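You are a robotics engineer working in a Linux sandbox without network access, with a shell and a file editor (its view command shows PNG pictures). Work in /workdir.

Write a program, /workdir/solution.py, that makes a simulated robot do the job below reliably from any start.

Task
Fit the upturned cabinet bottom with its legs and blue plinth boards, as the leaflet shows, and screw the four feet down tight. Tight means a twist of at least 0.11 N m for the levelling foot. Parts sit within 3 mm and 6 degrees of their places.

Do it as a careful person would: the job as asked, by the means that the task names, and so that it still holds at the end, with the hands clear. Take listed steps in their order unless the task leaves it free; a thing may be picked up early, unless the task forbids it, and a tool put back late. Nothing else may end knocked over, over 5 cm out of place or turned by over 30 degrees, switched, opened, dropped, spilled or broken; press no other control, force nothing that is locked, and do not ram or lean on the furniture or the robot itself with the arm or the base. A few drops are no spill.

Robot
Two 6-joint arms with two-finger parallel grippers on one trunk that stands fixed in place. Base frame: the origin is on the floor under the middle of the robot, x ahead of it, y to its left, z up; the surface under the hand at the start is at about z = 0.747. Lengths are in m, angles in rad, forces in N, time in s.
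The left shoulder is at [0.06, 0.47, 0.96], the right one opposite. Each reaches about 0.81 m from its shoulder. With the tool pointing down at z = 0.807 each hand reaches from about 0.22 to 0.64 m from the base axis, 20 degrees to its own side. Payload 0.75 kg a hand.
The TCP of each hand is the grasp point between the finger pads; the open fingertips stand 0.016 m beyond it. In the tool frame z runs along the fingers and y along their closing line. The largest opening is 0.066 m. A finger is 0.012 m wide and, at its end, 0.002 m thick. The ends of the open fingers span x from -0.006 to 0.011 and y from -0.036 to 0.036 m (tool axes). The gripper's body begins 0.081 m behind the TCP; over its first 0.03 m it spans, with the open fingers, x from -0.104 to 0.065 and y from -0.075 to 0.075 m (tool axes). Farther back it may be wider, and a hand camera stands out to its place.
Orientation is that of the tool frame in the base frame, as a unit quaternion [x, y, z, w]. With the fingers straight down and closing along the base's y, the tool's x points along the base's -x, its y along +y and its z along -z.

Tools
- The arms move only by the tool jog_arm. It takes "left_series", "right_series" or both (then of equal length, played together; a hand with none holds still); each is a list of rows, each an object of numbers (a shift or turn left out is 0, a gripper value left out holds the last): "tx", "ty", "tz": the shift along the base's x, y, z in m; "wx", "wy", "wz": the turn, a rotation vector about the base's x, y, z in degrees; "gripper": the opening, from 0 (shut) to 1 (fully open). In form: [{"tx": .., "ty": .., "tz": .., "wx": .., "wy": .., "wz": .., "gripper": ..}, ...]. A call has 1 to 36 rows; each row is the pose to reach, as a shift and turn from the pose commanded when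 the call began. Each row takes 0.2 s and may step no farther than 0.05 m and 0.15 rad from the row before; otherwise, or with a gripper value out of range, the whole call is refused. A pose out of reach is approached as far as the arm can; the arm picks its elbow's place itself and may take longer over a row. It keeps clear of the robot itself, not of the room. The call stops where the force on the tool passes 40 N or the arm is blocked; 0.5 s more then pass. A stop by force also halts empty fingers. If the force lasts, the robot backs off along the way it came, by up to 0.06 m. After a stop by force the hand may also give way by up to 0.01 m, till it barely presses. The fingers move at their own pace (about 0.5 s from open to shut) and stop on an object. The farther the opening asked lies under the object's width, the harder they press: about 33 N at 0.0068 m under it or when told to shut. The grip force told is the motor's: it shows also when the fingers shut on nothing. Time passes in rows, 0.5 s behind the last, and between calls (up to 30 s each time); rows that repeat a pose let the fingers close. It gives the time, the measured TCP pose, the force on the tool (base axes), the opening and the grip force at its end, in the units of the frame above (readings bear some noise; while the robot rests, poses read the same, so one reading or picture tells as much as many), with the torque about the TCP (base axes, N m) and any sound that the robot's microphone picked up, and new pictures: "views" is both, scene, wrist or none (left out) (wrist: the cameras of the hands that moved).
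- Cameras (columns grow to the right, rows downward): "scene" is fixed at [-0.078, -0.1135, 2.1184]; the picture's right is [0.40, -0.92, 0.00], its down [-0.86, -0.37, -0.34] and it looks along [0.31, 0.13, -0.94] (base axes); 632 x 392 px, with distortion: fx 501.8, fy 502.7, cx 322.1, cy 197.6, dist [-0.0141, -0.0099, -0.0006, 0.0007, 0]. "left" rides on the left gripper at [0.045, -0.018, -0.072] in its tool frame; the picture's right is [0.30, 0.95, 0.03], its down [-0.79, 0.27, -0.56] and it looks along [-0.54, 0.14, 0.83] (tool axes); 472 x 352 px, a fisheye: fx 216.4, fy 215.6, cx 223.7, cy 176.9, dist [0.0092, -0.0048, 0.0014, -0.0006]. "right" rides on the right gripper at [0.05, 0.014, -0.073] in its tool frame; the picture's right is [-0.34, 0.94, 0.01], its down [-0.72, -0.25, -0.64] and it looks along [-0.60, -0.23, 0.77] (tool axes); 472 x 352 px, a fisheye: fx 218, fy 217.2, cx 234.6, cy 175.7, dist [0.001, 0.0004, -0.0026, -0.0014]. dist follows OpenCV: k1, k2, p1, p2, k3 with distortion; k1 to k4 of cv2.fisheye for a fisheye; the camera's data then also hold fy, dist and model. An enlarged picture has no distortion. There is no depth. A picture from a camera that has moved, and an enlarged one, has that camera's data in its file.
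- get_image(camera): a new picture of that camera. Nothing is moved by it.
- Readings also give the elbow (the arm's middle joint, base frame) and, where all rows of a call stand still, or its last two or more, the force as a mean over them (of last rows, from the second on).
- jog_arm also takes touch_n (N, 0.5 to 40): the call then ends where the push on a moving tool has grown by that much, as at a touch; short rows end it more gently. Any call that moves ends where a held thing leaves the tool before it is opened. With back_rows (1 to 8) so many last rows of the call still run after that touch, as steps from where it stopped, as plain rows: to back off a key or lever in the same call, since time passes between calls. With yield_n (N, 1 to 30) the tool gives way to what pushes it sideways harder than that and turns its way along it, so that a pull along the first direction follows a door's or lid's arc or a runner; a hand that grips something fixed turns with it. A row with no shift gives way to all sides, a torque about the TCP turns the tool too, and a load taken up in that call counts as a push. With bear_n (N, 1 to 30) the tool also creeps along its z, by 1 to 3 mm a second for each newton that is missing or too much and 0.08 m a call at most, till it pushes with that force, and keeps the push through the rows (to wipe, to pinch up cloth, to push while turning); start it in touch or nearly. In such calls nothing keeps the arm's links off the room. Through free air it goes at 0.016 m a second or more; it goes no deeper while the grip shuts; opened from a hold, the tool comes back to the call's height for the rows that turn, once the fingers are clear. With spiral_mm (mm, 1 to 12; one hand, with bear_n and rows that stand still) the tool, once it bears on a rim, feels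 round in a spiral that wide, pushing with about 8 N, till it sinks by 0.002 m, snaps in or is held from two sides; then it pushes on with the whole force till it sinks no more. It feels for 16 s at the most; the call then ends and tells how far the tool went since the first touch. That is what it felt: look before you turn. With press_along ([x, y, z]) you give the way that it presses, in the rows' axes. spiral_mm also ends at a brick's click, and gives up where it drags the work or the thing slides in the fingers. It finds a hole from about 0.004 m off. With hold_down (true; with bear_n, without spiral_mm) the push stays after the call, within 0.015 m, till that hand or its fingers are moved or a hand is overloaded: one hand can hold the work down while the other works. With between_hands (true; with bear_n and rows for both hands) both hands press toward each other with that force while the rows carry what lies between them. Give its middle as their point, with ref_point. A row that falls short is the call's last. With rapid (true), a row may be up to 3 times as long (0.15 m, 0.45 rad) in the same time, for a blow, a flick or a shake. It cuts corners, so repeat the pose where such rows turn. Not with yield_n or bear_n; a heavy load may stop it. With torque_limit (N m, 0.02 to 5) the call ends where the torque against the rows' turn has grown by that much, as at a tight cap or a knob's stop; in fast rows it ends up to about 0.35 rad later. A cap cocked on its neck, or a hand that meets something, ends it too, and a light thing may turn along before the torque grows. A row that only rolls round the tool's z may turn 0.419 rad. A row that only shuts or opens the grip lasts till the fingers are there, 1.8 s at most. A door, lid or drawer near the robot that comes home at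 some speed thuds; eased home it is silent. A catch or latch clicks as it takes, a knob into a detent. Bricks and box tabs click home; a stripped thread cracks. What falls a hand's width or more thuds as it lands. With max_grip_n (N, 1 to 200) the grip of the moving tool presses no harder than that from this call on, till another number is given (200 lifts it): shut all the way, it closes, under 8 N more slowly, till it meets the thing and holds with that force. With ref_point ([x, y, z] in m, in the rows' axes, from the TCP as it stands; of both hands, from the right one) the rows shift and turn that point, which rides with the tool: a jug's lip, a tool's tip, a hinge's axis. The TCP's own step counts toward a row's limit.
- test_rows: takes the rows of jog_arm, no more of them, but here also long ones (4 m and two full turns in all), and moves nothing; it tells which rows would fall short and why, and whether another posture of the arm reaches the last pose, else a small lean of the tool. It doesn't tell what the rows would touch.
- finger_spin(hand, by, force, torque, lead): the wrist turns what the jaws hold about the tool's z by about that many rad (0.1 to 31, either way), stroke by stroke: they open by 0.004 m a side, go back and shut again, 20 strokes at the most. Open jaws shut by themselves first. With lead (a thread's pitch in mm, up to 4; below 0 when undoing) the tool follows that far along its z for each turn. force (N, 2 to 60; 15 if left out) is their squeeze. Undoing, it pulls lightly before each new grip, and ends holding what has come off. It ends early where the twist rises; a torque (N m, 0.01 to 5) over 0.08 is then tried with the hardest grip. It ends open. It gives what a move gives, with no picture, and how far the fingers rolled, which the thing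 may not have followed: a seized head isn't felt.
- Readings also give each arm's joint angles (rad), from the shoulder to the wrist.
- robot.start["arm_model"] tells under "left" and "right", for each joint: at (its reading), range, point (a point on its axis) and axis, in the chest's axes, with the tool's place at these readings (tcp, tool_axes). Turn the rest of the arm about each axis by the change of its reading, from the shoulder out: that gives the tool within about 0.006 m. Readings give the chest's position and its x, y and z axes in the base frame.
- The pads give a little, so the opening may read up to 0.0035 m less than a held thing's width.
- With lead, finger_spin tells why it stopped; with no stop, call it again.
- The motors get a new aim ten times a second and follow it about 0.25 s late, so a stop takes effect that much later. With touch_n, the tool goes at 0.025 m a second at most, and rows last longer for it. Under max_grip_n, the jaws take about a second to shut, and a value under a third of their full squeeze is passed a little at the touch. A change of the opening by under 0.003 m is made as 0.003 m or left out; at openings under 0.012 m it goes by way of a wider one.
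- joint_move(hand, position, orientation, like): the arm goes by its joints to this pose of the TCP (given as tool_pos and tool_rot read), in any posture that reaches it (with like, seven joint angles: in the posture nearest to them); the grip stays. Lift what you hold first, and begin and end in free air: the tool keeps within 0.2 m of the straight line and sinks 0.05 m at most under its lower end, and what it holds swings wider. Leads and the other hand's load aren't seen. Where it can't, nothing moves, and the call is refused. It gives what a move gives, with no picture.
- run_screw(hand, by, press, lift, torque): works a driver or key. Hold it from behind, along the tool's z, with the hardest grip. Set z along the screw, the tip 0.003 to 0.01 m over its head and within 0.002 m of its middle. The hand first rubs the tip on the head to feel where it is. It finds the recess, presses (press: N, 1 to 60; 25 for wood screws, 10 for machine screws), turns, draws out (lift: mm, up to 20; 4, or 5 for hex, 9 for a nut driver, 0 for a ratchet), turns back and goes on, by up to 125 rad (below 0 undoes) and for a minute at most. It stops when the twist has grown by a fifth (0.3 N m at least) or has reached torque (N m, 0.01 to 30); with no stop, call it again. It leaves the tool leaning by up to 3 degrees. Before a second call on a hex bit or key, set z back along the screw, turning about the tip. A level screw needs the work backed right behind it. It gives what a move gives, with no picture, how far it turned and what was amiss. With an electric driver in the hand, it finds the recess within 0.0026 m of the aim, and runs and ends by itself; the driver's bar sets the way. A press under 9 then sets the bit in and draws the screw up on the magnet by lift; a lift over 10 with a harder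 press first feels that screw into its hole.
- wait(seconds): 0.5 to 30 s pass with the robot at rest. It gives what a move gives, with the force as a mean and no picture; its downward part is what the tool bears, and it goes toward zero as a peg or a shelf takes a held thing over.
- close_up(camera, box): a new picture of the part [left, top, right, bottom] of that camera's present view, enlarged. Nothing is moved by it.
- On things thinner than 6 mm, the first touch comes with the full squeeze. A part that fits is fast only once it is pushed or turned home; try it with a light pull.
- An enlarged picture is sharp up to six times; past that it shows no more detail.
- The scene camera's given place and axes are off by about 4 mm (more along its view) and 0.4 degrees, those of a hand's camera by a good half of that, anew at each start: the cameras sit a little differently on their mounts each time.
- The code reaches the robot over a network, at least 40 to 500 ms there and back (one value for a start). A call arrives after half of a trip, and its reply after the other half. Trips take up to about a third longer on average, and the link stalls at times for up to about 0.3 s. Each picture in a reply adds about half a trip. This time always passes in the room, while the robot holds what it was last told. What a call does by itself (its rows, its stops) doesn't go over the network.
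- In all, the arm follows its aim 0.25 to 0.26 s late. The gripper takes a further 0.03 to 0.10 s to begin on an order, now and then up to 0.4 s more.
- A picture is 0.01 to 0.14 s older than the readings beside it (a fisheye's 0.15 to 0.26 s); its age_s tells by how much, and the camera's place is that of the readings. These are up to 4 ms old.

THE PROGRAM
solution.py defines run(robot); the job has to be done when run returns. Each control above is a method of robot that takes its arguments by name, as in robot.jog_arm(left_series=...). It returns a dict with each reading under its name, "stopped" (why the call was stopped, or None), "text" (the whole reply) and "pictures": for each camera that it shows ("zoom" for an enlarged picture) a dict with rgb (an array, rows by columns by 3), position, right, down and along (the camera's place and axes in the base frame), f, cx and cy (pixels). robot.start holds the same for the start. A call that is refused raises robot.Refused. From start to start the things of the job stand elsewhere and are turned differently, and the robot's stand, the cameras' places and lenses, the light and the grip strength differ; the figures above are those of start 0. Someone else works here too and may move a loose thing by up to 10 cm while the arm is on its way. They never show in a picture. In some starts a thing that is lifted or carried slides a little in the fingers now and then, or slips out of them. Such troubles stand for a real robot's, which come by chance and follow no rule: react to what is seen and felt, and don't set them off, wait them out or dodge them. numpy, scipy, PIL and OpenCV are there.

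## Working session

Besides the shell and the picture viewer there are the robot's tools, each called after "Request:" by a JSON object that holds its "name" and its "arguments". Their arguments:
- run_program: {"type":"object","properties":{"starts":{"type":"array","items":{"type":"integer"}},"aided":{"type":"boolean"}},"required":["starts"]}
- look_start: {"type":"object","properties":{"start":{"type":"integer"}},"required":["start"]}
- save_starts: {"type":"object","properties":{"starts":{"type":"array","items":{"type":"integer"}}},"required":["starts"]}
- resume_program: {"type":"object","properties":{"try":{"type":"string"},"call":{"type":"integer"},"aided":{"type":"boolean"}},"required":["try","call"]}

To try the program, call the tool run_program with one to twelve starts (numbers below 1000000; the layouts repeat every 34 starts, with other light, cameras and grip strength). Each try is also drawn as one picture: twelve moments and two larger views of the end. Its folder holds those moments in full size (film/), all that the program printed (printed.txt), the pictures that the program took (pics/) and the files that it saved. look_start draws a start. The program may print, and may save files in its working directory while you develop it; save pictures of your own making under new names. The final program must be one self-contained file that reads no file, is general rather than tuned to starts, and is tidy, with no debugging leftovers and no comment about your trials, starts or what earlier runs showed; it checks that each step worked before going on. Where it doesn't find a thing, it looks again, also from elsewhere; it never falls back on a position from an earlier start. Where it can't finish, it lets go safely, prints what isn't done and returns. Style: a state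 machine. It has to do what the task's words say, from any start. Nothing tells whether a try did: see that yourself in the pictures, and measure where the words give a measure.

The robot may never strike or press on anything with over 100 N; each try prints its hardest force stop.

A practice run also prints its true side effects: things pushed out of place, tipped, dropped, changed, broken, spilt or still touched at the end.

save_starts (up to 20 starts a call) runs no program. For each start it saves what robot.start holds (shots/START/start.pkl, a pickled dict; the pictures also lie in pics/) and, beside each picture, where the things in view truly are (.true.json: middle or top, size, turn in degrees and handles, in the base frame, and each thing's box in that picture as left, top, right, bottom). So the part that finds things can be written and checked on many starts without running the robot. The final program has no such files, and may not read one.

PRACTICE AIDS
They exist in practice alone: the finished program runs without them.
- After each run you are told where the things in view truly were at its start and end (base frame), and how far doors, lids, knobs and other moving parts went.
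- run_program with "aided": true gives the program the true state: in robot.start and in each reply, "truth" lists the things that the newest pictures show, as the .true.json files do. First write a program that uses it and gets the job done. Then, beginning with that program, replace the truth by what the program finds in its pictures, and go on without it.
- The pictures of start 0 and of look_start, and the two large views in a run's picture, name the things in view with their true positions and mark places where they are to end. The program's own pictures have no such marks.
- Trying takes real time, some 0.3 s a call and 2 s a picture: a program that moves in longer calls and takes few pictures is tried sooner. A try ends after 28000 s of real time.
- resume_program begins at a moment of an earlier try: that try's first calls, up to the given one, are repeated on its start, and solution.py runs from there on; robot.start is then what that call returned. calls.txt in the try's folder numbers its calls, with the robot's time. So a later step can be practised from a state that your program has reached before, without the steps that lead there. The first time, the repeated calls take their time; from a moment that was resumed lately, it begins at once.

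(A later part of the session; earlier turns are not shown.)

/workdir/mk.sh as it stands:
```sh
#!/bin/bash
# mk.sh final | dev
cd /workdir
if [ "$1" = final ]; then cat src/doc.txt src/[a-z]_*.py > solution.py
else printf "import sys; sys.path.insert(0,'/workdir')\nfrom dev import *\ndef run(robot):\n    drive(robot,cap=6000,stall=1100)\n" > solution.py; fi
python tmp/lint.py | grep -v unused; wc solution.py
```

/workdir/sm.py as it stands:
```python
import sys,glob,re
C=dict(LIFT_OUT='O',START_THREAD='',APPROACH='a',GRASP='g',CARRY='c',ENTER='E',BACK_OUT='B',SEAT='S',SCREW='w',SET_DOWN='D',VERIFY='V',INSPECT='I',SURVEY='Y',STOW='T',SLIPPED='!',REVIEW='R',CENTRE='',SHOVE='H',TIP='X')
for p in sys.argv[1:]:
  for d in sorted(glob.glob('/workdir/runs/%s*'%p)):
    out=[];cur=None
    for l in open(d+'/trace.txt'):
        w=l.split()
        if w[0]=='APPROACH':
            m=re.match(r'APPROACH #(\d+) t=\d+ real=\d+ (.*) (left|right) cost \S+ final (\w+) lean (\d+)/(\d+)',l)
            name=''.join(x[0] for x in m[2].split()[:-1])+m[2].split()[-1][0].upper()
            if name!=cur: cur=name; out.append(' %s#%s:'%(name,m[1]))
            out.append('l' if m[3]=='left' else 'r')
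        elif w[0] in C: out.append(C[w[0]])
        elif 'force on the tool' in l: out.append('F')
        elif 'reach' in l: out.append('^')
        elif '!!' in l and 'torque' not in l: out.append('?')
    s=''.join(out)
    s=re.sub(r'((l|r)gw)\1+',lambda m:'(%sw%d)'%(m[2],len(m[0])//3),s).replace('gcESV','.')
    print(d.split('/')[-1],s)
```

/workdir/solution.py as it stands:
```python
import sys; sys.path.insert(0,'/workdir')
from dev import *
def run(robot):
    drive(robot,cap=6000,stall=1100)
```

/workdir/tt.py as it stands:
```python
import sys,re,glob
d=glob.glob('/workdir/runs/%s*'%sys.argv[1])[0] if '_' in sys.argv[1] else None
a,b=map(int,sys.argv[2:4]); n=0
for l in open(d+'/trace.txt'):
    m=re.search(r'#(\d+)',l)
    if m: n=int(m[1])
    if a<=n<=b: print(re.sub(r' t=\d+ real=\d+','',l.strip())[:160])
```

Request:
{"name": "run_program", "arguments": {"starts": [23,137,100,82,85,122,90,92], "aided": true}}

```text
start 23: the program ran to its end; ended at 2849 s after 1529 calls; force stops 0; side effects: none; picture: runs/043_start23/film.png
truly, at the start (base frame, m): leg socket middle [0.487, 0.389, 0.786], turned 91.0 degrees; square leg middle [0.606, -0.045, 0.803], turned 89.0 degrees; leg socket middle [0.319, 0.133, 0.787], turned 24.0 degrees; square leg middle [0.584, -0.12, 0.803], turned -61.0 degrees; leg socket middle [0.334, 0.0, 0.787], turned 86.0 degrees; square leg middle [0.482, -0.19, 0.803], turned -102.0 degrees; leg socket middle [0.329, -0.093, 0.787], turned -112.0 degrees; square leg middle [0.603, 0.039, 0.803], turned -33.0 degrees; long plinth board middle [0.442, 0.247, 0.803], turned 0.0 degrees; short plinth board middle [0.376, -0.289, 0.803], turned 0.0 degrees; long plinth board middle [0.401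, 0.426, 0.803], turned 74.0 degrees; short plinth board middle [0.536, -0.289, 0.803], turned -180.0 degrees; levelling foot middle [0.341, -0.222, 0.785], turned -107.0 degrees; levelling foot middle [0.406, -0.222, 0.785], turned -58.0 degrees; levelling foot middle [0.563, -0.328, 0.781], turned 68.0 degrees; levelling foot middle [0.586, -0.236, 0.781], turned 157.0 degrees
truly, at the end (base frame, m): leg socket middle [0.511, 0.123, 0.791], turned 90.0 degrees; square leg middle [0.436, -0.026, 0.822], turned 180.0 degrees; leg socket middle [0.436, 0.122, 0.791], turned 90.0 degrees; square leg middle [0.511, -0.026, 0.822], turned -90.0 degrees; leg socket middle [0.512, -0.026, 0.791], turned 90.0 degrees; square leg middle [0.436, 0.123, 0.822], turned 0.0 degrees; leg socket middle [0.436, -0.026, 0.791], turned -90.0 degrees; square leg middle [0.511, 0.123, 0.822], turned 0.0 degrees; long plinth board middle [0.521, 0.049, 0.818], turned 90.0 degrees; short plinth board middle [0.474, -0.061, 0.818], turned 0.0 degrees; long plinth board middle [0.427, 0.049, 0.818], turned -90.0 degrees; short plinth board middle [0.475, 0.16, 0.818], turned 0.0 degrees; levelling foot middle [0.436, 0.123, 0.855], turned -81.0 degrees; levelling foot middle [0.511, 0.123, 0.855], turned 48.0 degrees; levelling foot middle [0.436, -0.026, 0.855], turned 106.0 degrees; levelling foot middle [0.511, -0.026, 0.855], turned -150.0 degrees
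truly, parts that move: grinder pad turns from 0 (shut) to 360 (open) degrees: 0 at the start, 0 to 0 on the way, 0 at the end
16 done; reviews 4 real 3420 flB(0.6,-0.1,0.4) nlB(0.9,-0.4,0.4) lsB(0.8,-1.7,0.4) rsB(1.7,0.2,0.4) flF(0.4,0.2,-0.1) frF(-0.2,0.8,-0.1) nlF(0.7,-0.3,-0.1) nrF(0.1,0.3,-0.1)

start 137: the program ran to its end; ended at 4129 s after 2496 calls; force stops 0; side effects: none; picture: runs/043_start137/film.png
truly, at the start (base frame, m): leg socket middle [0.527, 0.259, 0.771], turned 63.0 degrees; square leg middle [0.644, -0.078, 0.787], turned -69.0 degrees; leg socket middle [0.479, 0.171, 0.771], turned 49.0 degrees; square leg middle [0.425, -0.071, 0.789], turned 64.0 degrees; leg socket middle [0.437, 0.119, 0.771], turned 15.0 degrees; square leg middle [0.481, -0.103, 0.789], turned 60.0 degrees; leg socket middle [0.393, 0.024, 0.771], turned 57.0 degrees; square leg middle [0.591, -0.147, 0.787], turned -146.0 degrees; long plinth board middle [0.763, 0.399, 0.787], turned -19.0 degrees; short plinth board middle [0.329, -0.175, 0.787], turned 150.0 degrees; long plinth board middle [0.68, 0.34, 0.787], turned -29.0 degrees; short plinth board middle [0.467, -0.256, 0.787], turned 150.0 degrees; levelling foot middle [0.332, -0.1, 0.769], turned 6.0 degrees; levelling foot middle [0.389, -0.132, 0.769], turned -121.0 degrees; levelling foot middle [0.445, -0.165, 0.769], turned 25.0 degrees; levelling foot middle [0.502, -0.198, 0.769], turned -125.0 degrees
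truly, at the end (base frame, m): square leg middle [0.579, -0.016, 0.806], turned -30.0 degrees; leg socket middle [0.579, -0.016, 0.775], turned -120.0 degrees; square leg middle [0.653, 0.112, 0.806], turned 60.0 degrees; leg socket middle [0.653, 0.112, 0.775], turned 60.0 degrees; square leg middle [0.587, 0.15, 0.806], turned 60.0 degrees; leg socket middle [0.513, 0.022, 0.775], turned 60.0 degrees; square leg middle [0.513, 0.022, 0.806], turned -120.0 degrees; long plinth board middle [0.541, 0.091, 0.802], turned -120.0 degrees; short plinth board middle [0.528, -0.031, 0.802], turned -29.0 degrees; long plinth board middle [0.624, 0.043, 0.802], turned 60.0 degrees; short plinth board middle [0.637, 0.164, 0.802], turned -29.0 degrees; levelling foot middle [0.587, 0.151, 0.84], turned 6.0 degrees; levelling foot middle [0.653, 0.112, 0.84], turned -105.0 degrees; levelling foot middle [0.513, 0.022, 0.84], turned 143.0 degrees; levelling foot middle [0.579, -0.016, 0.84], turned -85.0 degrees
15 done; reviews 2 real 5553 flB(-0.3,-0.3,0.3) nlB(-0.5,1.6,0.3) lsB(0.1,2.3,0.3) rsB(-1.7,-1.5,0.3) flF(-0.2,0.0,0.8) frF(0.2,-0.4,0.8) nlF(0.4,1.3,0.8) nrF(-0.1,0.4,0.8)

start 100: the program ran to its end; ended at 2683 s after 1269 calls; force stops 0; side effects: none; picture: runs/043_start100/film.png
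truly, at the start (base frame, m): leg socket middle [0.31, 0.284, 0.776], turned 79.0 degrees; square leg middle [0.288, -0.044, 0.794], turned 85.0 degrees; leg socket middle [0.3, 0.203, 0.776], turned 90.0 degrees; square leg middle [0.559, 0.129, 0.792], turned -102.0 degrees; leg socket middle [0.315, 0.119, 0.776], turned -3.0 degrees; square leg middle [0.419, -0.056, 0.794], turned 85.0 degrees; leg socket middle [0.291, 0.023, 0.776], turned 88.0 degrees; square leg middle [0.561, 0.023, 0.792], turned -82.0 degrees; long plinth board middle [0.416, 0.353, 0.792], turned -12.0 degrees; short plinth board middle [0.31, -0.186, 0.792], turned -6.0 degrees; long plinth board middle [0.471, 0.489, 0.792], turned 165.0 degrees; short plinth board middle [0.476, -0.178, 0.792], turned 177.0 degrees; levelling foot middle [0.282, -0.116, 0.775], turned 99.0 degrees; levelling foot middle [0.347, -0.122, 0.775], turned -16.0 degrees; levelling foot middle [0.413, -0.128, 0.775], turned 57.0 degrees; levelling foot middle [0.41, -0.226, 0.771], turned 173.0 degrees
truly, at the end (base frame, m): leg socket middle [0.485, 0.214, 0.781], turned 84.0 degrees; square leg middle [0.486, 0.214, 0.812], turned 174.0 degrees; leg socket middle [0.409, 0.221, 0.78], turned 84.0 degrees; square leg middle [0.47, 0.065, 0.811], turned -96.0 degrees; leg socket middle [0.47, 0.065, 0.78], turned 84.0 degrees; square leg middle [0.409, 0.221, 0.811], turned -5.0 degrees; leg socket middle [0.395, 0.073, 0.78], turned 83.0 degrees; square leg middle [0.395, 0.073, 0.811], turned -7.0 degrees; long plinth board middle [0.392, 0.148, 0.807], turned -95.0 degrees; short plinth board middle [0.428, 0.032, 0.807], turned 174.0 degrees; long plinth board middle [0.487, 0.138, 0.807],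 turned 84.0 degrees; short plinth board middle [0.45, 0.254, 0.807], turned -6.0 degrees; levelling foot middle [0.486, 0.214, 0.846], turned 2.0 degrees; levelling foot middle [0.47, 0.065, 0.845], turned -150.0 degrees; levelling foot middle [0.409, 0.221, 0.845], turned 23.0 degrees; levelling foot middle [0.395, 0.073, 0.845], turned 27.0 degrees
16 done; reviews 3 real 3357 flB(-0.6,-0.2,0.1) nlB(0.1,0.6,0.1) lsB(-0.3,0.6,0.1) rsB(-0.4,0.8,0.1) flF(0.3,-1.2,1.5)t1 frF(-0.3,0.2,0.5) nlF(-0.2,0.2,0.5) nrF(0.3,-0.3,0.5)

start 82: the program ran to its end; ended at 3726 s after 1627 calls; force stops 0; side effects: none; picture: runs/043_start82/film.png
truly, at the start (base frame, m): leg socket middle [0.305, 0.173, 0.777], turned 89.0 degrees; square leg middle [0.31, -0.14, 0.795], turned 89.0 degrees; leg socket middle [0.303, 0.109, 0.777], turned 89.0 degrees; square leg middle [0.628, -0.207, 0.759], turned -9.0 degrees; leg socket middle [0.303, 0.019, 0.777], turned -96.0 degrees; square leg middle [0.575, 0.102, 0.793], turned -100.0 degrees; leg socket middle [0.298, -0.04, 0.777], turned 89.0 degrees; square leg middle [0.573, -0.121, 0.793], turned -72.0 degrees; long plinth board middle [0.4, 0.241, 0.793], turned 0.0 degrees; short plinth board middle [0.342, -0.279, 0.793], turned 179.0 degrees; long plinth board middle [0.444, 0.408, 0.793], turned -105.0 degrees; short plinth board middle [0.502, -0.281, 0.793], turned 179.0 degrees; levelling foot middle [0.309, -0.211, 0.775], turned 40.0 degrees; levelling foot middle [0.374, -0.212, 0.775], turned 164.0 degrees; levelling foot middle [0.466, -0.318, 0.771], turned -121.0 degrees; levelling foot middle [0.504, -0.214, 0.775], turned 64.0 degrees
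truly, at the end (base frame, m): leg socket middle [0.41, 0.13, 0.781], turned 89.0 degrees; square leg middle [0.482, -0.019, 0.811], turned 88.0 degrees; leg socket middle [0.485, 0.129, 0.781], turned 89.0 degrees; square leg middle [0.407, -0.019, 0.811], turned -91.0 degrees; leg socket middle [0.482, -0.019, 0.781], turned -92.0 degrees; square leg middle [0.486, 0.129, 0.811], turned -91.0 degrees; leg socket middle [0.407, -0.018, 0.781], turned 89.0 degrees; square leg middle [0.409, 0.13, 0.811], turned -1.0 degrees; long plinth board middle [0.494, 0.055, 0.807], turned 89.0 degrees; short plinth board middle [0.444, -0.055, 0.807], turned 179.0 degrees; long plinth board middle [0.399, 0.056, 0.807], turned -91.0 degrees; short plinth board middle [0.449, 0.166, 0.807], turned -1.0 degrees; levelling foot middle [0.486, 0.129, 0.845], turned 158.0 degrees; levelling foot middle [0.409, 0.13, 0.845], turned -53.0 degrees; levelling foot middle [0.407, -0.019, 0.845], turned -29.0 degrees; levelling foot middle [0.482, -0.019, 0.845], turned -178.0 degrees
16 done; reviews 6 real 4377 flB(0.4,-1.1,-0.5) nlB(-0.4,0.1,-0.5) lsB(-0.0,-0.9,-0.5) rsB(0.0,-0.1,-0.5) flF(0.3,-1.0,0.2) frF(0.1,0.2,0.2) nlF(-0.2,0.8,0.2) nrF(-1.3,-0.0,0.2)

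start 85: the program ran to its end; ended at 3036 s after 1470 calls; force stops 0; side effects: none; picture: runs/043_start85/film.png
truly, at the start (base frame, m): leg socket middle [0.363, 0.321, 0.779], turned 100.0 degrees; square leg middle [0.35, 0.028, 0.795], turned 90.0 degrees; leg socket middle [0.357, 0.249, 0.779], turned -94.0 degrees; square leg middle [0.411, 0.024, 0.795], turned 86.0 degrees; leg socket middle [0.352, 0.177, 0.779], turned 90.0 degrees; square leg middle [0.471, 0.019, 0.795], turned -3.0 degrees; leg socket middle [0.345, 0.112, 0.779], turned 89.0 degrees; square leg middle [0.602, 0.004, 0.794], turned 123.0 degrees; long plinth board middle [0.485, 0.391, 0.794], turned -12.0 degrees; short plinth board middle [0.377, -0.124, 0.794], turned 176.0 degrees; long plinth board middle [0.506, 0.464, 0.794], turned -16.0 degrees; short plinth board middle [0.522, -0.114, 0.794], turned 176.0 degrees; levelling foot middle [0.431, -0.167, 0.762], turned -10.0 degrees; levelling foot middle [0.618, -0.07, 0.763], turned -87.0 degrees; levelling foot middle [0.467, -0.047, 0.777], turned 99.0 degrees; levelling foot middle [0.527, -0.052, 0.777], turned -52.0 degrees
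truly, at the end (base frame, m): leg socket middle [0.455, 0.277, 0.783], turned 85.0 degrees; square leg middle [0.525, 0.271, 0.811], turned 174.0 degrees; square leg middle [0.515, 0.133, 0.811], turned 175.0 degrees; leg socket middle [0.514, 0.133, 0.783], turned 85.0 degrees; square leg middle [0.456, 0.277, 0.811], turned -6.0 degrees; leg socket middle [0.526, 0.271, 0.783], turned 85.0 degrees; square leg middle [0.444, 0.138, 0.811], turned 175.0 degrees; long plinth board middle [0.529, 0.201, 0.807], turned 85.0 degrees; short plinth board middle [0.493, 0.308, 0.807], turned -5.0 degrees; long plinth board middle [0.441, 0.208, 0.807], turned -95.0 degrees; short plinth board middle [0.476, 0.102, 0.807], turned -4.0 degrees; levelling foot middle [0.515, 0.133, 0.849], turned -149.0 degrees; levelling foot middle [0.428, 0.127, 0.85], turned 73.0 degrees; levelling foot middle [0.525, 0.271, 0.849], turned -17.0 degrees; levelling foot middle [0.456, 0.277, 0.849], turned -169.0 degrees
12 done; reviews 0 real 3065

start 122: the program ran to its end; ended at 2987 s after 1469 calls; force stops 0; side effects: none; picture: runs/043_start122/film.png
truly, at the start (base frame, m): leg socket middle [0.411, 0.373, 0.768], turned -2.0 degrees; square leg middle [0.624, -0.247, 0.794], turned 30.0 degrees; leg socket middle [0.352, 0.075, 0.779], turned -16.0 degrees; square leg middle [0.438, -0.212, 0.796], turned 93.0 degrees; leg socket middle [0.354, -0.066, 0.779], turned 95.0 degrees; square leg middle [0.5, -0.207, 0.796], turned 95.0 degrees; leg socket middle [0.361, -0.126, 0.779], turned -86.0 degrees; square leg middle [0.6, -0.198, 0.794], turned 100.0 degrees; long plinth board middle [0.44, 0.183, 0.794], turned 5.0 degrees; short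 plinth board middle [0.42, -0.346, 0.794], turned -175.0 degrees; long plinth board middle [0.434, 0.262, 0.794], turned 8.0 degrees; short plinth board middle [0.572, -0.333, 0.794], turned -175.0 degrees; levelling foot middle [0.378, -0.314, 0.774], turned -74.0 degrees; levelling foot middle [0.443, -0.28, 0.777], turned -155.0 degrees; levelling foot middle [0.506, -0.274, 0.777], turned -18.0 degrees; levelling foot middle [0.568, -0.269, 0.777], turned 112.0 degrees
truly, at the end (base frame, m): leg socket middle [0.458, -0.091, 0.782], turned -86.0 degrees; square leg middle [0.446, 0.05, 0.812], turned 95.0 degrees; leg socket middle [0.518, 0.056, 0.782], turned -85.0 degrees; square leg middle [0.53, -0.085, 0.812], turned 95.0 degrees; leg socket middle [0.446, 0.05, 0.782], turned 95.0 degrees; square leg middle [0.518, 0.056, 0.812], turned 95.0 degrees; leg socket middle [0.529, -0.086, 0.782], turned -85.0 degrees; square leg middle [0.457, -0.091, 0.812], turned 93.0 degrees; long plinth board middle [0.442, -0.021, 0.808], turned -85.0 degrees; short plinth board middle [0.498, -0.123, 0.808], turned -176.0 degrees; long plinth board middle [0.533, -0.014, 0.808], turned 95.0 degrees; short plinth board middle [0.477, 0.089, 0.808], turned 5.0 degrees; levelling foot middle [0.457, -0.091, 0.844], turned 97.0 degrees; levelling foot middle [0.518, 0.056, 0.844], turned -154.0 degrees; levelling foot middle [0.446, 0.05, 0.844], turned -56.0 degrees; levelling foot middle [0.53, -0.085, 0.844], turned 10.0 degrees
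16 done; reviews 3 real 3743 flB(0.1,-0.4,0.6) nlB(0.4,0.9,0.6) lsB(1.3,2.2,0.6) rsB(0.2,-1.8,0.6) flF(0.2,-0.0,0.8) frF(0.5,-0.7,0.8) nlF(-0.0,0.1,0.8) nrF(0.3,0.5,0.8)

start 90: the program ran to its end; ended at 2953 s after 1593 calls; force stops 0; side effects: none; picture: runs/043_start90/film.png
truly, at the start (base frame, m): leg socket middle [0.42, 0.278, 0.774], turned 64.0 degrees; square leg middle [0.492, -0.016, 0.789], turned -27.0 degrees; leg socket middle [0.406, 0.214, 0.774], turned 82.0 degrees; square leg middle [0.416, -0.034, 0.791], turned 76.0 degrees; leg socket middle [0.376, 0.119, 0.774], turned -104.0 degrees; square leg middle [0.622, -0.013, 0.789], turned -88.0 degrees; leg socket middle [0.361, 0.037, 0.774], turned 83.0 degrees; square leg middle [0.62, -0.133, 0.778], turned -12.0 degrees; long plinth board middle [0.546, 0.332, 0.789], turned -9.0 degrees; short plinth board middle [0.357, -0.155, 0.789], turned 166.0 degrees; long plinth board middle [0.596, 0.488, 0.789], turned 57.0 degrees; short plinth board middle [0.504, -0.191, 0.789], turned 166.0 degrees; levelling foot middle [0.388, -0.227, 0.757], turned -119.0 degrees; levelling foot middle [0.4, -0.1, 0.772], turned 95.0 degrees; levelling foot middle [0.572, -0.274, 0.757], turned -147.0 degrees; levelling foot middle [0.561, -0.143, 0.769], turned 16.0 degrees
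truly, at the end (base frame, m): leg socket middle [0.472, 0.073, 0.778], turned 76.0 degrees; square leg middle [0.542, 0.055, 0.807], turned -14.0 degrees; leg socket middle [0.575, 0.193, 0.778], turned 76.0 degrees; square leg middle [0.576, 0.193, 0.807], turned 76.0 degrees; leg socket middle [0.505, 0.21, 0.778], turned -104.0 degrees; square leg middle [0.472, 0.073, 0.807], turned -14.0 degrees; leg socket middle [0.541, 0.056, 0.778], turned -104.0 degrees; square leg middle [0.505, 0.21, 0.807], turned 76.0 degrees; long plinth board middle [0.568, 0.122, 0.803], turned 76.0 degrees; short plinth board middle [0.5, 0.029, 0.803], turned -13.0 degrees; long plinth board middle [0.48, 0.145, 0.803], turned -104.0 degrees; short plinth board middle [0.547, 0.235, 0.803], turned -15.0 degrees; levelling foot middle [0.543, 0.055, 0.839], turned -20.0 degrees; levelling foot middle [0.576, 0.193, 0.839], turned -165.0 degrees; levelling foot middle [0.505, 0.21, 0.839], turned -58.0 degrees; levelling foot middle [0.472, 0.073, 0.839], turned 129.0 degrees
15 done; reviews 3 real 3696 flB(-0.1,-1.4,-0.3) nlB(1.4,0.1,-0.3) lsB(-0.6,1.2,-0.3) rsB(-1.2,-2.1,-0.3) flF(0.3,-1.1,-0.1) frF(-0.6,-1.9,-0.1)t1 nlF(-0.0,0.2,-0.1) nrF(0.0,-0.3,-0.1)

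start 92: the program ran to its end; ended at 2828 s after 1339 calls; force stops 0; side effects: none; picture: runs/043_start92/film.png
truly, at the start (base frame, m): leg socket middle [0.298, 0.344, 0.771], turned 94.0 degrees; square leg middle [0.335, 0.041, 0.787], turned 98.0 degrees; leg socket middle [0.305, 0.283, 0.771], turned 108.0 degrees; square leg middle [0.549, 0.301, 0.785], turned -45.0 degrees; leg socket middle [0.346, 0.396, 0.77], turned 140.0 degrees; square leg middle [0.457, 0.052, 0.787], turned 95.0 degrees; leg socket middle [0.318, 0.14, 0.771], turned 113.0 degrees; square leg middle [0.579, 0.051, 0.785], turned -64.0 degrees; long plinth board middle [0.377, 0.646, 0.757], turned 13.0 degrees; short plinth board middle [0.378, -0.086, 0.785], turned -175.0 degrees; long plinth board middle [0.412, 0.501, 0.785], turned 10.0 degrees; short plinth board middle [0.528, -0.073, 0.785], turned -175.0 degrees; levelling foot middle [0.341, -0.026, 0.769], turned -118.0 degrees; levelling foot middle [0.634, -0.034, 0.762], turned -94.0 degrees; levelling foot middle [0.436, -0.14, 0.754], turned 8.0 degrees; levelling foot middle [0.524, -0.01, 0.769], turned 113.0 degrees
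truly, at the end (base frame, m): leg socket middle [0.473, 0.309, 0.774], turned 95.0 degrees; square leg middle [0.473, 0.309, 0.803], turned -175.0 degrees; leg socket middle [0.415, 0.164, 0.774], turned 95.0 degrees; square leg middle [0.486, 0.17, 0.803], turned 5.0 degrees; leg socket middle [0.403, 0.303, 0.774], turned 95.0 degrees; square leg middle [0.403, 0.303, 0.803], turned 95.0 degrees; leg socket middle [0.485, 0.17, 0.774], turned 95.0 degrees; square leg middle [0.415, 0.164, 0.803], turned -85.0 degrees; long plinth board middle [0.4, 0.232, 0.799], turned -85.0 degrees; short plinth board middle [0.436, 0.34, 0.799], turned 5.0 degrees; long plinth board middle [0.489, 0.24, 0.799], turned 95.0 degrees; short plinth board middle [0.452, 0.132, 0.799], turned 5.0 degrees; levelling foot middle [0.473, 0.309, 0.835], turned 6.0 degrees; levelling foot middle [0.415, 0.164, 0.835], turned -158.0 degrees; levelling foot middle [0.403, 0.303, 0.835], turned 30.0 degrees; levelling foot middle [0.486, 0.17, 0.835], turned -96.0 degrees
16 done; reviews 5 real 3551 flB(-0.4,-1.0,-0.1) nlB(-0.7,0.1,-0.1) lsB(-0.2,-0.9,-0.1) rsB(-0.8,1.0,-0.1) flF(0.1,0.3,0.6) frF(-0.2,-0.7,0.6) nlF(0.2,-0.3,0.6) nrF(-0.1,-0.3,0.6)
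```

```bash
cd /workdir; ./mk.sh final >/dev/null; python sm.py 043
```

```text
043_start100 Y flS#31:lgcEBESV frS#87:l. nlS#130:l. nrS#168:l. flL#208:l. frL#245:l. nlL#284:lgcEBESV nrL#330:ll. flB#376:l.lgSV nlB#450:l. lsB#490:rgcDl. rsB#570:rgc?IrgcDlgcEBESV flF#683:lgcEwlgw frF#736:lgcEwlgw nlF#793:lglgcEwlgw nrF#858:rgcEwlgw flF#916:(lw4)V frF#979:(lw4)V nlF#1046:(lw4)V nrF#1107:(lw4)VR flF#1192:lgVR lsB#1231:lgVR
043_start122 Y flS#30:l. frS#78:r. nlS#123:l. nrS#167:lIlgcDr. flL#250:rgcDl. frL#314:r. nlL#361:r. nrL#402:r. flB#442:l. nlB#488:l. lsB#529:rgcDl. rsB#607:r. flF#665:rgcDlgcEw(lw3) frF#773:rgcEw(rw3) nlF#863:rgcEwlgw nrF#918:rgcEwrgw flF#974:(lw8)V frF#1091:(rw4)r??gw(rw3)V nlF#1224:(lw4)V nrF#1291:(rw4)VR flF#1376:llgVRlgVR
043_start137 Y flS#31:l. frS#79:lgcEBEBEBEBEBEBEBEBETcDlll. nlS#345:l. nrS#391:l. flL#437:l. frL#481:r. nlL#532:lrgcDl. nrL#609:rgcEBESV flB#673:lgcDr. nlB#756:l. lsB#803:rgcDlgcEBEBESV rsB#931:rgcDlgcEBESVlgSVlgSV flF#1073:lgcEw(lw4) frF#1174:rgcEw(rw4) nlF#1282:lgcEw(lw3) nrF#1484:rgcEw(lw2)?lgw flF#1580:(lw19)V frF#1858:rgwrg(rw18)V nlF#2159:(lw7)V nrF#2270:(lw7)lg(lw2)VR flF#2431:lgV frF#2450:rgVR
043_start23 Y flS#30:l. frS#74:r. nlS#126:l. nrS#169:r. flL#215:ll. frL#261:r. nlL#306:rgcDl. nrL#369:rgcDIr. flB#445:l. nlB#490:l. lsB#532:rgcDl. rsB#615:r. flF#666:rgcDlgcEwlgw frF#747:rgcEwrgwrV(rw3) nlF#860:rgcDlgcEwlgw nrF#944:rgcEwrgrgw flF#1010:(lw3)V frF#1067:(rw10)V nlF#1220:(lw3)V nrF#1274:(rw4)VR flF#1364:lgV nlF#1383:lgVR lsB#1423:lgVlgVRlgVR
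043_start82 Y flS#30:l. frS#71:r. nlS#116:l. nrS#157:r. flL#202:l. frL#244:r. nlL#287:rgcDl. nrL#351:rrgcDlrlgcDl. flB#471:ll. nlB#513:l. lsB#556:rgcDl.lgSV rsB#652:rgcEBESVrgSV flF#746:rgcDlgcEwlgw frF#827:rgcEw(rw3) nlF#913:rgcDlgcEwlgw nrF#995:rgcEwrgw flF#1055:(lw3)V frF#1107:(rw3)?(rw3)V nlF#1205:(lw3)V nrF#1256:(rw3)VR lsB#1326:lgVR flF#1367:lgVlgVR lsB#1425:lgOcDR flB#1472:lgV nlB#1491:lgVR lsB#1531:l.R
043_start85 Y flS#31:ll. frS#79:l. nlS#121:lgcEBESV nrS#173:l. flL#214:l. frL#250:l. nlL#291:l. nrL#329:llgr. flB#394:lgcEBESV nlB#450:lIl. lsB#500:rgcDl. rsB#581:rgcDl.lgSV flF#692:lgcEwlgw frF#749:rgcDlgcEwlgw nlF#838:rgcDlgcEwlgw nrF#929:rgcDlgcEwlVIYIIYIIIIYIIYIIIIYIIYIIIIYIIYIIII
043_start90 Y flS#31:l. frS#74:l. nlS#116:l. nrS#158:l. flL#199:l. frL#240:l. nlL#282:rgcDl. nrL#348:rgcDIl. flB#427:lgcDr. nlB#497:l. lsB#539:rgcDl. rsB#614:rgcDlgcEBEBESVlgSV flF#761:lgcEwlgw frF#815:rgcDlgcEw(lw3) nlF#930:rgcDlgcEwlgw nrF#1016:rgcEwlgw flF#1095:(lw4)lg(lw2)V frF#1205:(lw4)lg(lw5)V nlF#1354:(lw3)V nrF#1401:(lw3)VR flF#1471:lllgV frF#1509:lgVR nlB#1550:lgVR
043_start92 Y flS#31:l. frS#71:l. nlS#112:l. nrS#151:l. flL#192:l. frL#229:l. nlL#266:l. nrL#303:l. flB#342:l. nlB#382:l. lsB#422:rgcDl. rsB#498:rgcDl. flF#577:lgcEwlgw frF#630:lgcEwlgw nlF#683:rgcDlgcEwlgwI nrF#776:rgcDrgcDlgcEwlgw flF#884:(lw4)V frF#949:l(lw4)V nlF#1020:(lw4)V nrF#1082:(lw4)VR flF#1166:lgV frF#1184:lgVR lsB#1222:lgVR flF#1260:lgVR rsB#1298:lgVR
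```

```bash
cd /workdir; for s in 137 90 122; do echo == $s; grep -h "MEAS\|  TRUE\|^REVIEW" runs/043_start$s/trace.txt | awk '/^REVIEW/{print} /MEAS/{m=$0; getline; print m; print $0}' | sed 's/,-\?0\.[0-9])/)/g' | cut -c1-200; done
```

```text
== 137
REVIEW #2410 t=3910 real=5336 
    MEAS flB(-0.4,-2.3) nlB(0.1,-0.0) lsB(0.4,0.1)G1.5 rsB(-1.2,-2.6)G2.6 flF(-0.2,-4.0) frF(0.5,-3.2) nlF(-0.0,0.1) nrF(0.1,0.3)
    TRUE flB(-0.1,-2.5) nlB(0.5,-0.2) lsB(1.1,0.6) rsB(-1.6,-3.8) flF(0.5,-3.1,1.3)t2 frF(-0.5,-3.1,1.3)t2 nlF(0.0,-0.1) nrF(-0.1,0.4)
REVIEW #2476 t=4059 real=5492 
    MEAS flB(-0.3,-0.9) nlB(0.2,1.1) lsB(0.6,1.8)G1.6 rsB(-1.3,-1.6)G2.6 flF(-0.1,-0.6) frF(0.4,-0.5) nlF(-0.1,0.5) nrF(0.2,0.3)
    TRUE flB(-0.3,-0.3) nlB(-0.5,1.6) lsB(0.1,2.3) rsB(-1.7,-1.5) flF(-0.2,0.0) frF(0.2,-0.4) nlF(0.4,1.3) nrF(-0.1,0.4)
== 90
REVIEW #1450 t=2596 real=3333 
    MEAS flB(0.5,-2.8) nlB(0.1,-0.2) lsB(-0.4,-0.8)G1.6 rsB(-1.2,-1.7)G3.0 flF(-0.2,-6.9) frF(1.3,-4.4) nlF(0.2,-0.9) nrF(0.1,0.7)
    TRUE flB(-0.6,-2.7) nlB(-0.6,-0.7) lsB(-1.3,-1.0) rsB(-1.2,-1.7) flF(-0.4,-6.5)t6 frF(-0.1,-3.2)t3 nlF(-0.9,-1.2)t1 nrF(-0.1,0.2)
REVIEW #1529 t=2760 real=3517 
    MEAS flB(-0.3,-0.6) nlB(0.4,1.4) lsB(-0.4,2.3)G1.1 rsB(-1.4,-1.1)G3.0 flF(0.3,0.0) frF(-0.0,-0.3) nlF(0.1,1.5) nrF(-0.1,0.6)
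    TRUE flB(-0.3,-0.4) nlB(0.2,0.9) lsB(-0.9,2.1) rsB(-1.2,-2.1) flF(0.1,-0.2) frF(-0.1,0.3) nlF(-0.3,1.1)t1 nrF(-0.2,0.7)
REVIEW #1570 t=2863 real=3621 
    MEAS flB(-0.2,-1.5) nlB(0.8,0.5) lsB(-0.3,1.1)G1.3 rsB(-1.4,-1.5)G3.5 flF(0.2,-0.9) frF(0.1,-1.6) nlF(0.1,0.3) nrF(0.1,0.6)
    TRUE flB(-0.1,-1.4) nlB(1.4,0.1) lsB(-0.6,1.2) rsB(-1.2,-2.1) flF(0.3,-1.1) frF(-0.6,-1.9)t1 nlF(-0.0,0.2) nrF(0.0,-0.3)
== 122
REVIEW #1358 t=2684 real=3459 
    MEAS flB(0.2,-1.6) nlB(-0.2,-0.0) lsB(0.4,-0.2)G0.7 rsB(0.2,-0.8)G0.5 flF(-0.6,-6.8) frF(0.5,-1.3) nlF(-0.7,-1.1) nrF(-0.3,0.6)
    TRUE flB(-0.3,-2.7) nlB(-0.1,-1.3) lsB(0.9,-1.9) rsB(-0.2,-2.2) flF(0.5,-7.3,1.8)t6 frF(0.1,-2.0)t1 nlF(-0.4,-2.0)t2 nrF(-0.1,0.2)
REVIEW #1403 t=2787 real=3567 
    MEAS flB(0.4,-1.3) nlB(0.7,-0.2) lsB(0.8,0.2)G0.4 rsB(0.4,-0.6)G0.2 flF(-0.4,-2.4) frF(0.3,-0.4) nlF(-0.1,-0.4) nrF(0.4,0.2)
    TRUE flB(0.1,-1.6) nlB(0.2,-0.4) lsB(1.1,1.2) rsB(0.3,-2.3) flF(0.1,-2.0,1.5)t2 frF(0.6,-1.1) nlF(-0.2,0.0) nrF(0.3,-0.0)
REVIEW #1446 t=2896 real=3671 
    MEAS flB(0.2,-1.0) nlB(0.7,0.3) lsB(0.7,1.0)G0.6 rsB(0.2,-0.8)G0.2 flF(-0.1,-0.8) frF(0.1,-0.4) nlF(-0.1,-0.3) nrF(0.3,0.2)
    TRUE flB(0.1,-0.4) nlB(0.4,0.9) lsB(1.3,2.2) rsB(0.2,-1.8) flF(0.2,-0.0) frF(0.5,-0.7) nlF(-0.0,0.1) nrF(0.3,0.5)
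```

```bash
cd /workdir; python tt.py 043_start85 955 1050 | cut -c1-170 | head -90
```

```text
press 2 to -8.0 [-1.0 0.2 3.0 0.3 0.4 -0.4] F [-3.5 -5.9 6.5] load 3.7 #956
RELEASE #956
grip 48.2 -> 47.8 F [-1.4 -1.2 0.5]
CHOOSE #959
APPROACH #959 near right foot left cost 0.9 final True lean 22/23 at [304.8 -98.9 773.0]
see foot 0.77 124 [3.8 -6.7 -1.5 -0.2 1.1 3.5] #965
see foot 0.85 124 [0.2 0.2 -0.3 -0.6 0.8 3.1] #969
GRASP #969
grip 0.0 -> 39.0 F [-3.0 10.1 2.1] [0.9 0.6 1.0 0.1 -0.0 0.4]
LIFT #971
CARRY #972
see foot 0.65 121 [0.6 -0.0 0.3 0.7 -1.4 1.8] #977
see work 0.64 681 [-0.3 0.4 0.2 -0.1 -0.2 -0.3] #977
ENTER #977
START_THREAD #977
hover 31.1 [-2.9 1.6 32.1 0.0 0.2 -0.6] F [1.2 -1.0 1.6] #978
see foot 0.75 120 [0.1 -0.1 -0.2 0.1 -0.0 2.7] #981
see work 0.70 720 [-0.2 0.3 0.2 -0.0 0.0 -0.1] #981
opening [0.0 -0.5 0.0 0.0 0.0 0.0] pinch -0.0
hover 21.1 [0.5 1.1 19.6 0.3 -0.3 -0.2] F [-5.1 2.8 0.8] #982
see foot 0.65 120 [-0.0 0.0 0.3 0.2 -0.3 2.4] #985
see work 0.68 643 [0.1 0.4 0.7 -0.1 0.2 -0.1] #985
hover 17.6 [0.8 -0.1 18.2 -0.1 -0.0 0.1] F [-1.5 0.4 1.8] #986
press 4 to 8.1 [-0.2 -0.7 13.7 -0.1 0.2 -0.0] F [1.4 -0.4 6.6] load 4.9 #989
hover 18.2 [-0.8 -0.1 18.2 0.1 0.2 -0.2] F [2.5 -1.8 2.5] #992
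press 4 to 6.7 [-0.2 0.3 12.5 0.1 0.1 0.1] F [6.1 -3.4 10.4] load 4.7 #995
hover 17.2 [0.2 -0.9 16.7 -0.1 0.0 0.3] F [-1.2 0.0 1.5] #999
press 4 to 6.7 [1.0 -0.9 12.9 0.1 -0.3 0.3] F [2.8 -0.5 6.8] load 4.7 #1002
hover 17.2 [1.0 -0.1 17.7 0.0 -0.1 -0.1] F [-2.2 0.8 1.5] #1004
press 4 to 6.7 [0.3 0.2 12.6 0.3 -0.0 0.1] F [0.3 0.2 5.7] load 4.8 #1007
hover 17.2 [-0.9 0.5 16.2 0.1 0.1 -0.0] F [-2.9 1.3 0.3] #1009
press 4 to 6.7 [0.7 -0.8 13.1 0.0 -0.1 -0.0] F [-2.8 1.1 4.2] load 4.6 #1012
hover 17.2 [-0.5 -0.6 17.7 -0.1 0.1 -0.1] F [0.7 -1.2 2.2] #1014
press 4 to 6.7 [0.8 -0.2 12.9 0.0 0.0 -0.0] F [5.9 -2.5 9.0] load 4.7 #1017
hover 17.2 [-0.3 -0.3 18.5 -0.0 0.1 -0.0] F [1.3 -0.4 2.3] #1019
press 4 to 6.7 [-1.3 -0.4 10.3 -0.1 0.4 -0.1] F [8.1 -4.4 10.6] load 4.7 #1023
CENTRE #1023
centred [-1.1 -0.3 11.0 -0.1 0.1 0.0] F [10.3 -7.3 0.1]
SCREW #1024
wind 4 rows, turned before 0 left [0.6 0.4 2.5 0.1 -0.1 0.4] F [-10.0 7.4 6.2] M [0.02, 0.04, 0.1] w39.0 h 12.6
RELEASE #1025
grip 48.2 -> 48.0 F [2.0 -1.9 -0.1]
CHOOSE #1028
APPROACH #1028 near right foot left cost 0.0 final True lean 0/0 at [447.1 132.9 851.7]
see work 0.66 785 [0.3 0.0 -0.0 -0.1 -0.0 -0.0] #1031
see foot 0.25 183 [-14.0 -15.2 -5.6 0.1 -0.8 -2.8] #1032
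see foot 0.24 180 [-12.9 -16.3 -1.4 6.2 -2.0 0.7] #1032
VERIFY #1032
see work 0.63 1366 [-0.2 0.2 0.3 -0.1 0.0 -0.0] #1034
see foot 0.17 362 [0.3 -0.2 -0.1 -0.0 0.0 0.5] #1034
see foot 0.17 364 [0.3 -0.3 0.0 -0.4 -0.0 0.2] #1034
see work 0.66 1615 [0.5 -0.5 -0.3 -0.1 -0.0 0.1] #1039
see foot 0.29 372 [-3.3 3.3 -11.6 -0.4 -0.5 1.8] #1039
see foot 0.28 334 [-4.8 2.2 -4.3 -2.9 -4.7 -1.4] #1039
see work 0.61 1920 [0.6 -0.1 -0.9 -0.1 -0.1 0.0] #1043
see foot 0.11 368 [0.5 -0.5 1.8 0.1 0.1 -3.3] #1043
see foot 0.19 264 [-5.8 -5.9 -12.6 7.5 -5.6 0.3] #1043
TRUE flB(-0.3,-0.5,-1.0) nlB(-0.7,-0.1,-1.0) lsB(-0.3,0.4,-1.0) rsB(0.2,0.1,-1.0) flF(-0.2,0.7,5.7) frF(0.1,-0.9,5.7) nlF(0.0,-0.6,5.7) nrF(-13.3,14.9,6.7)t51
misfit [0.8 0.5 12.6 0.2 -0.2 -1.5] False
INSPECT #1043
see work 0.68 1051 [0.1 -0.8 -0.5 -0.0 0.0 -0.0] #1046
see work 0.67 1212 [0.3 -1.0 -0.0 -0.1 -0.0 -0.1] #1049
```

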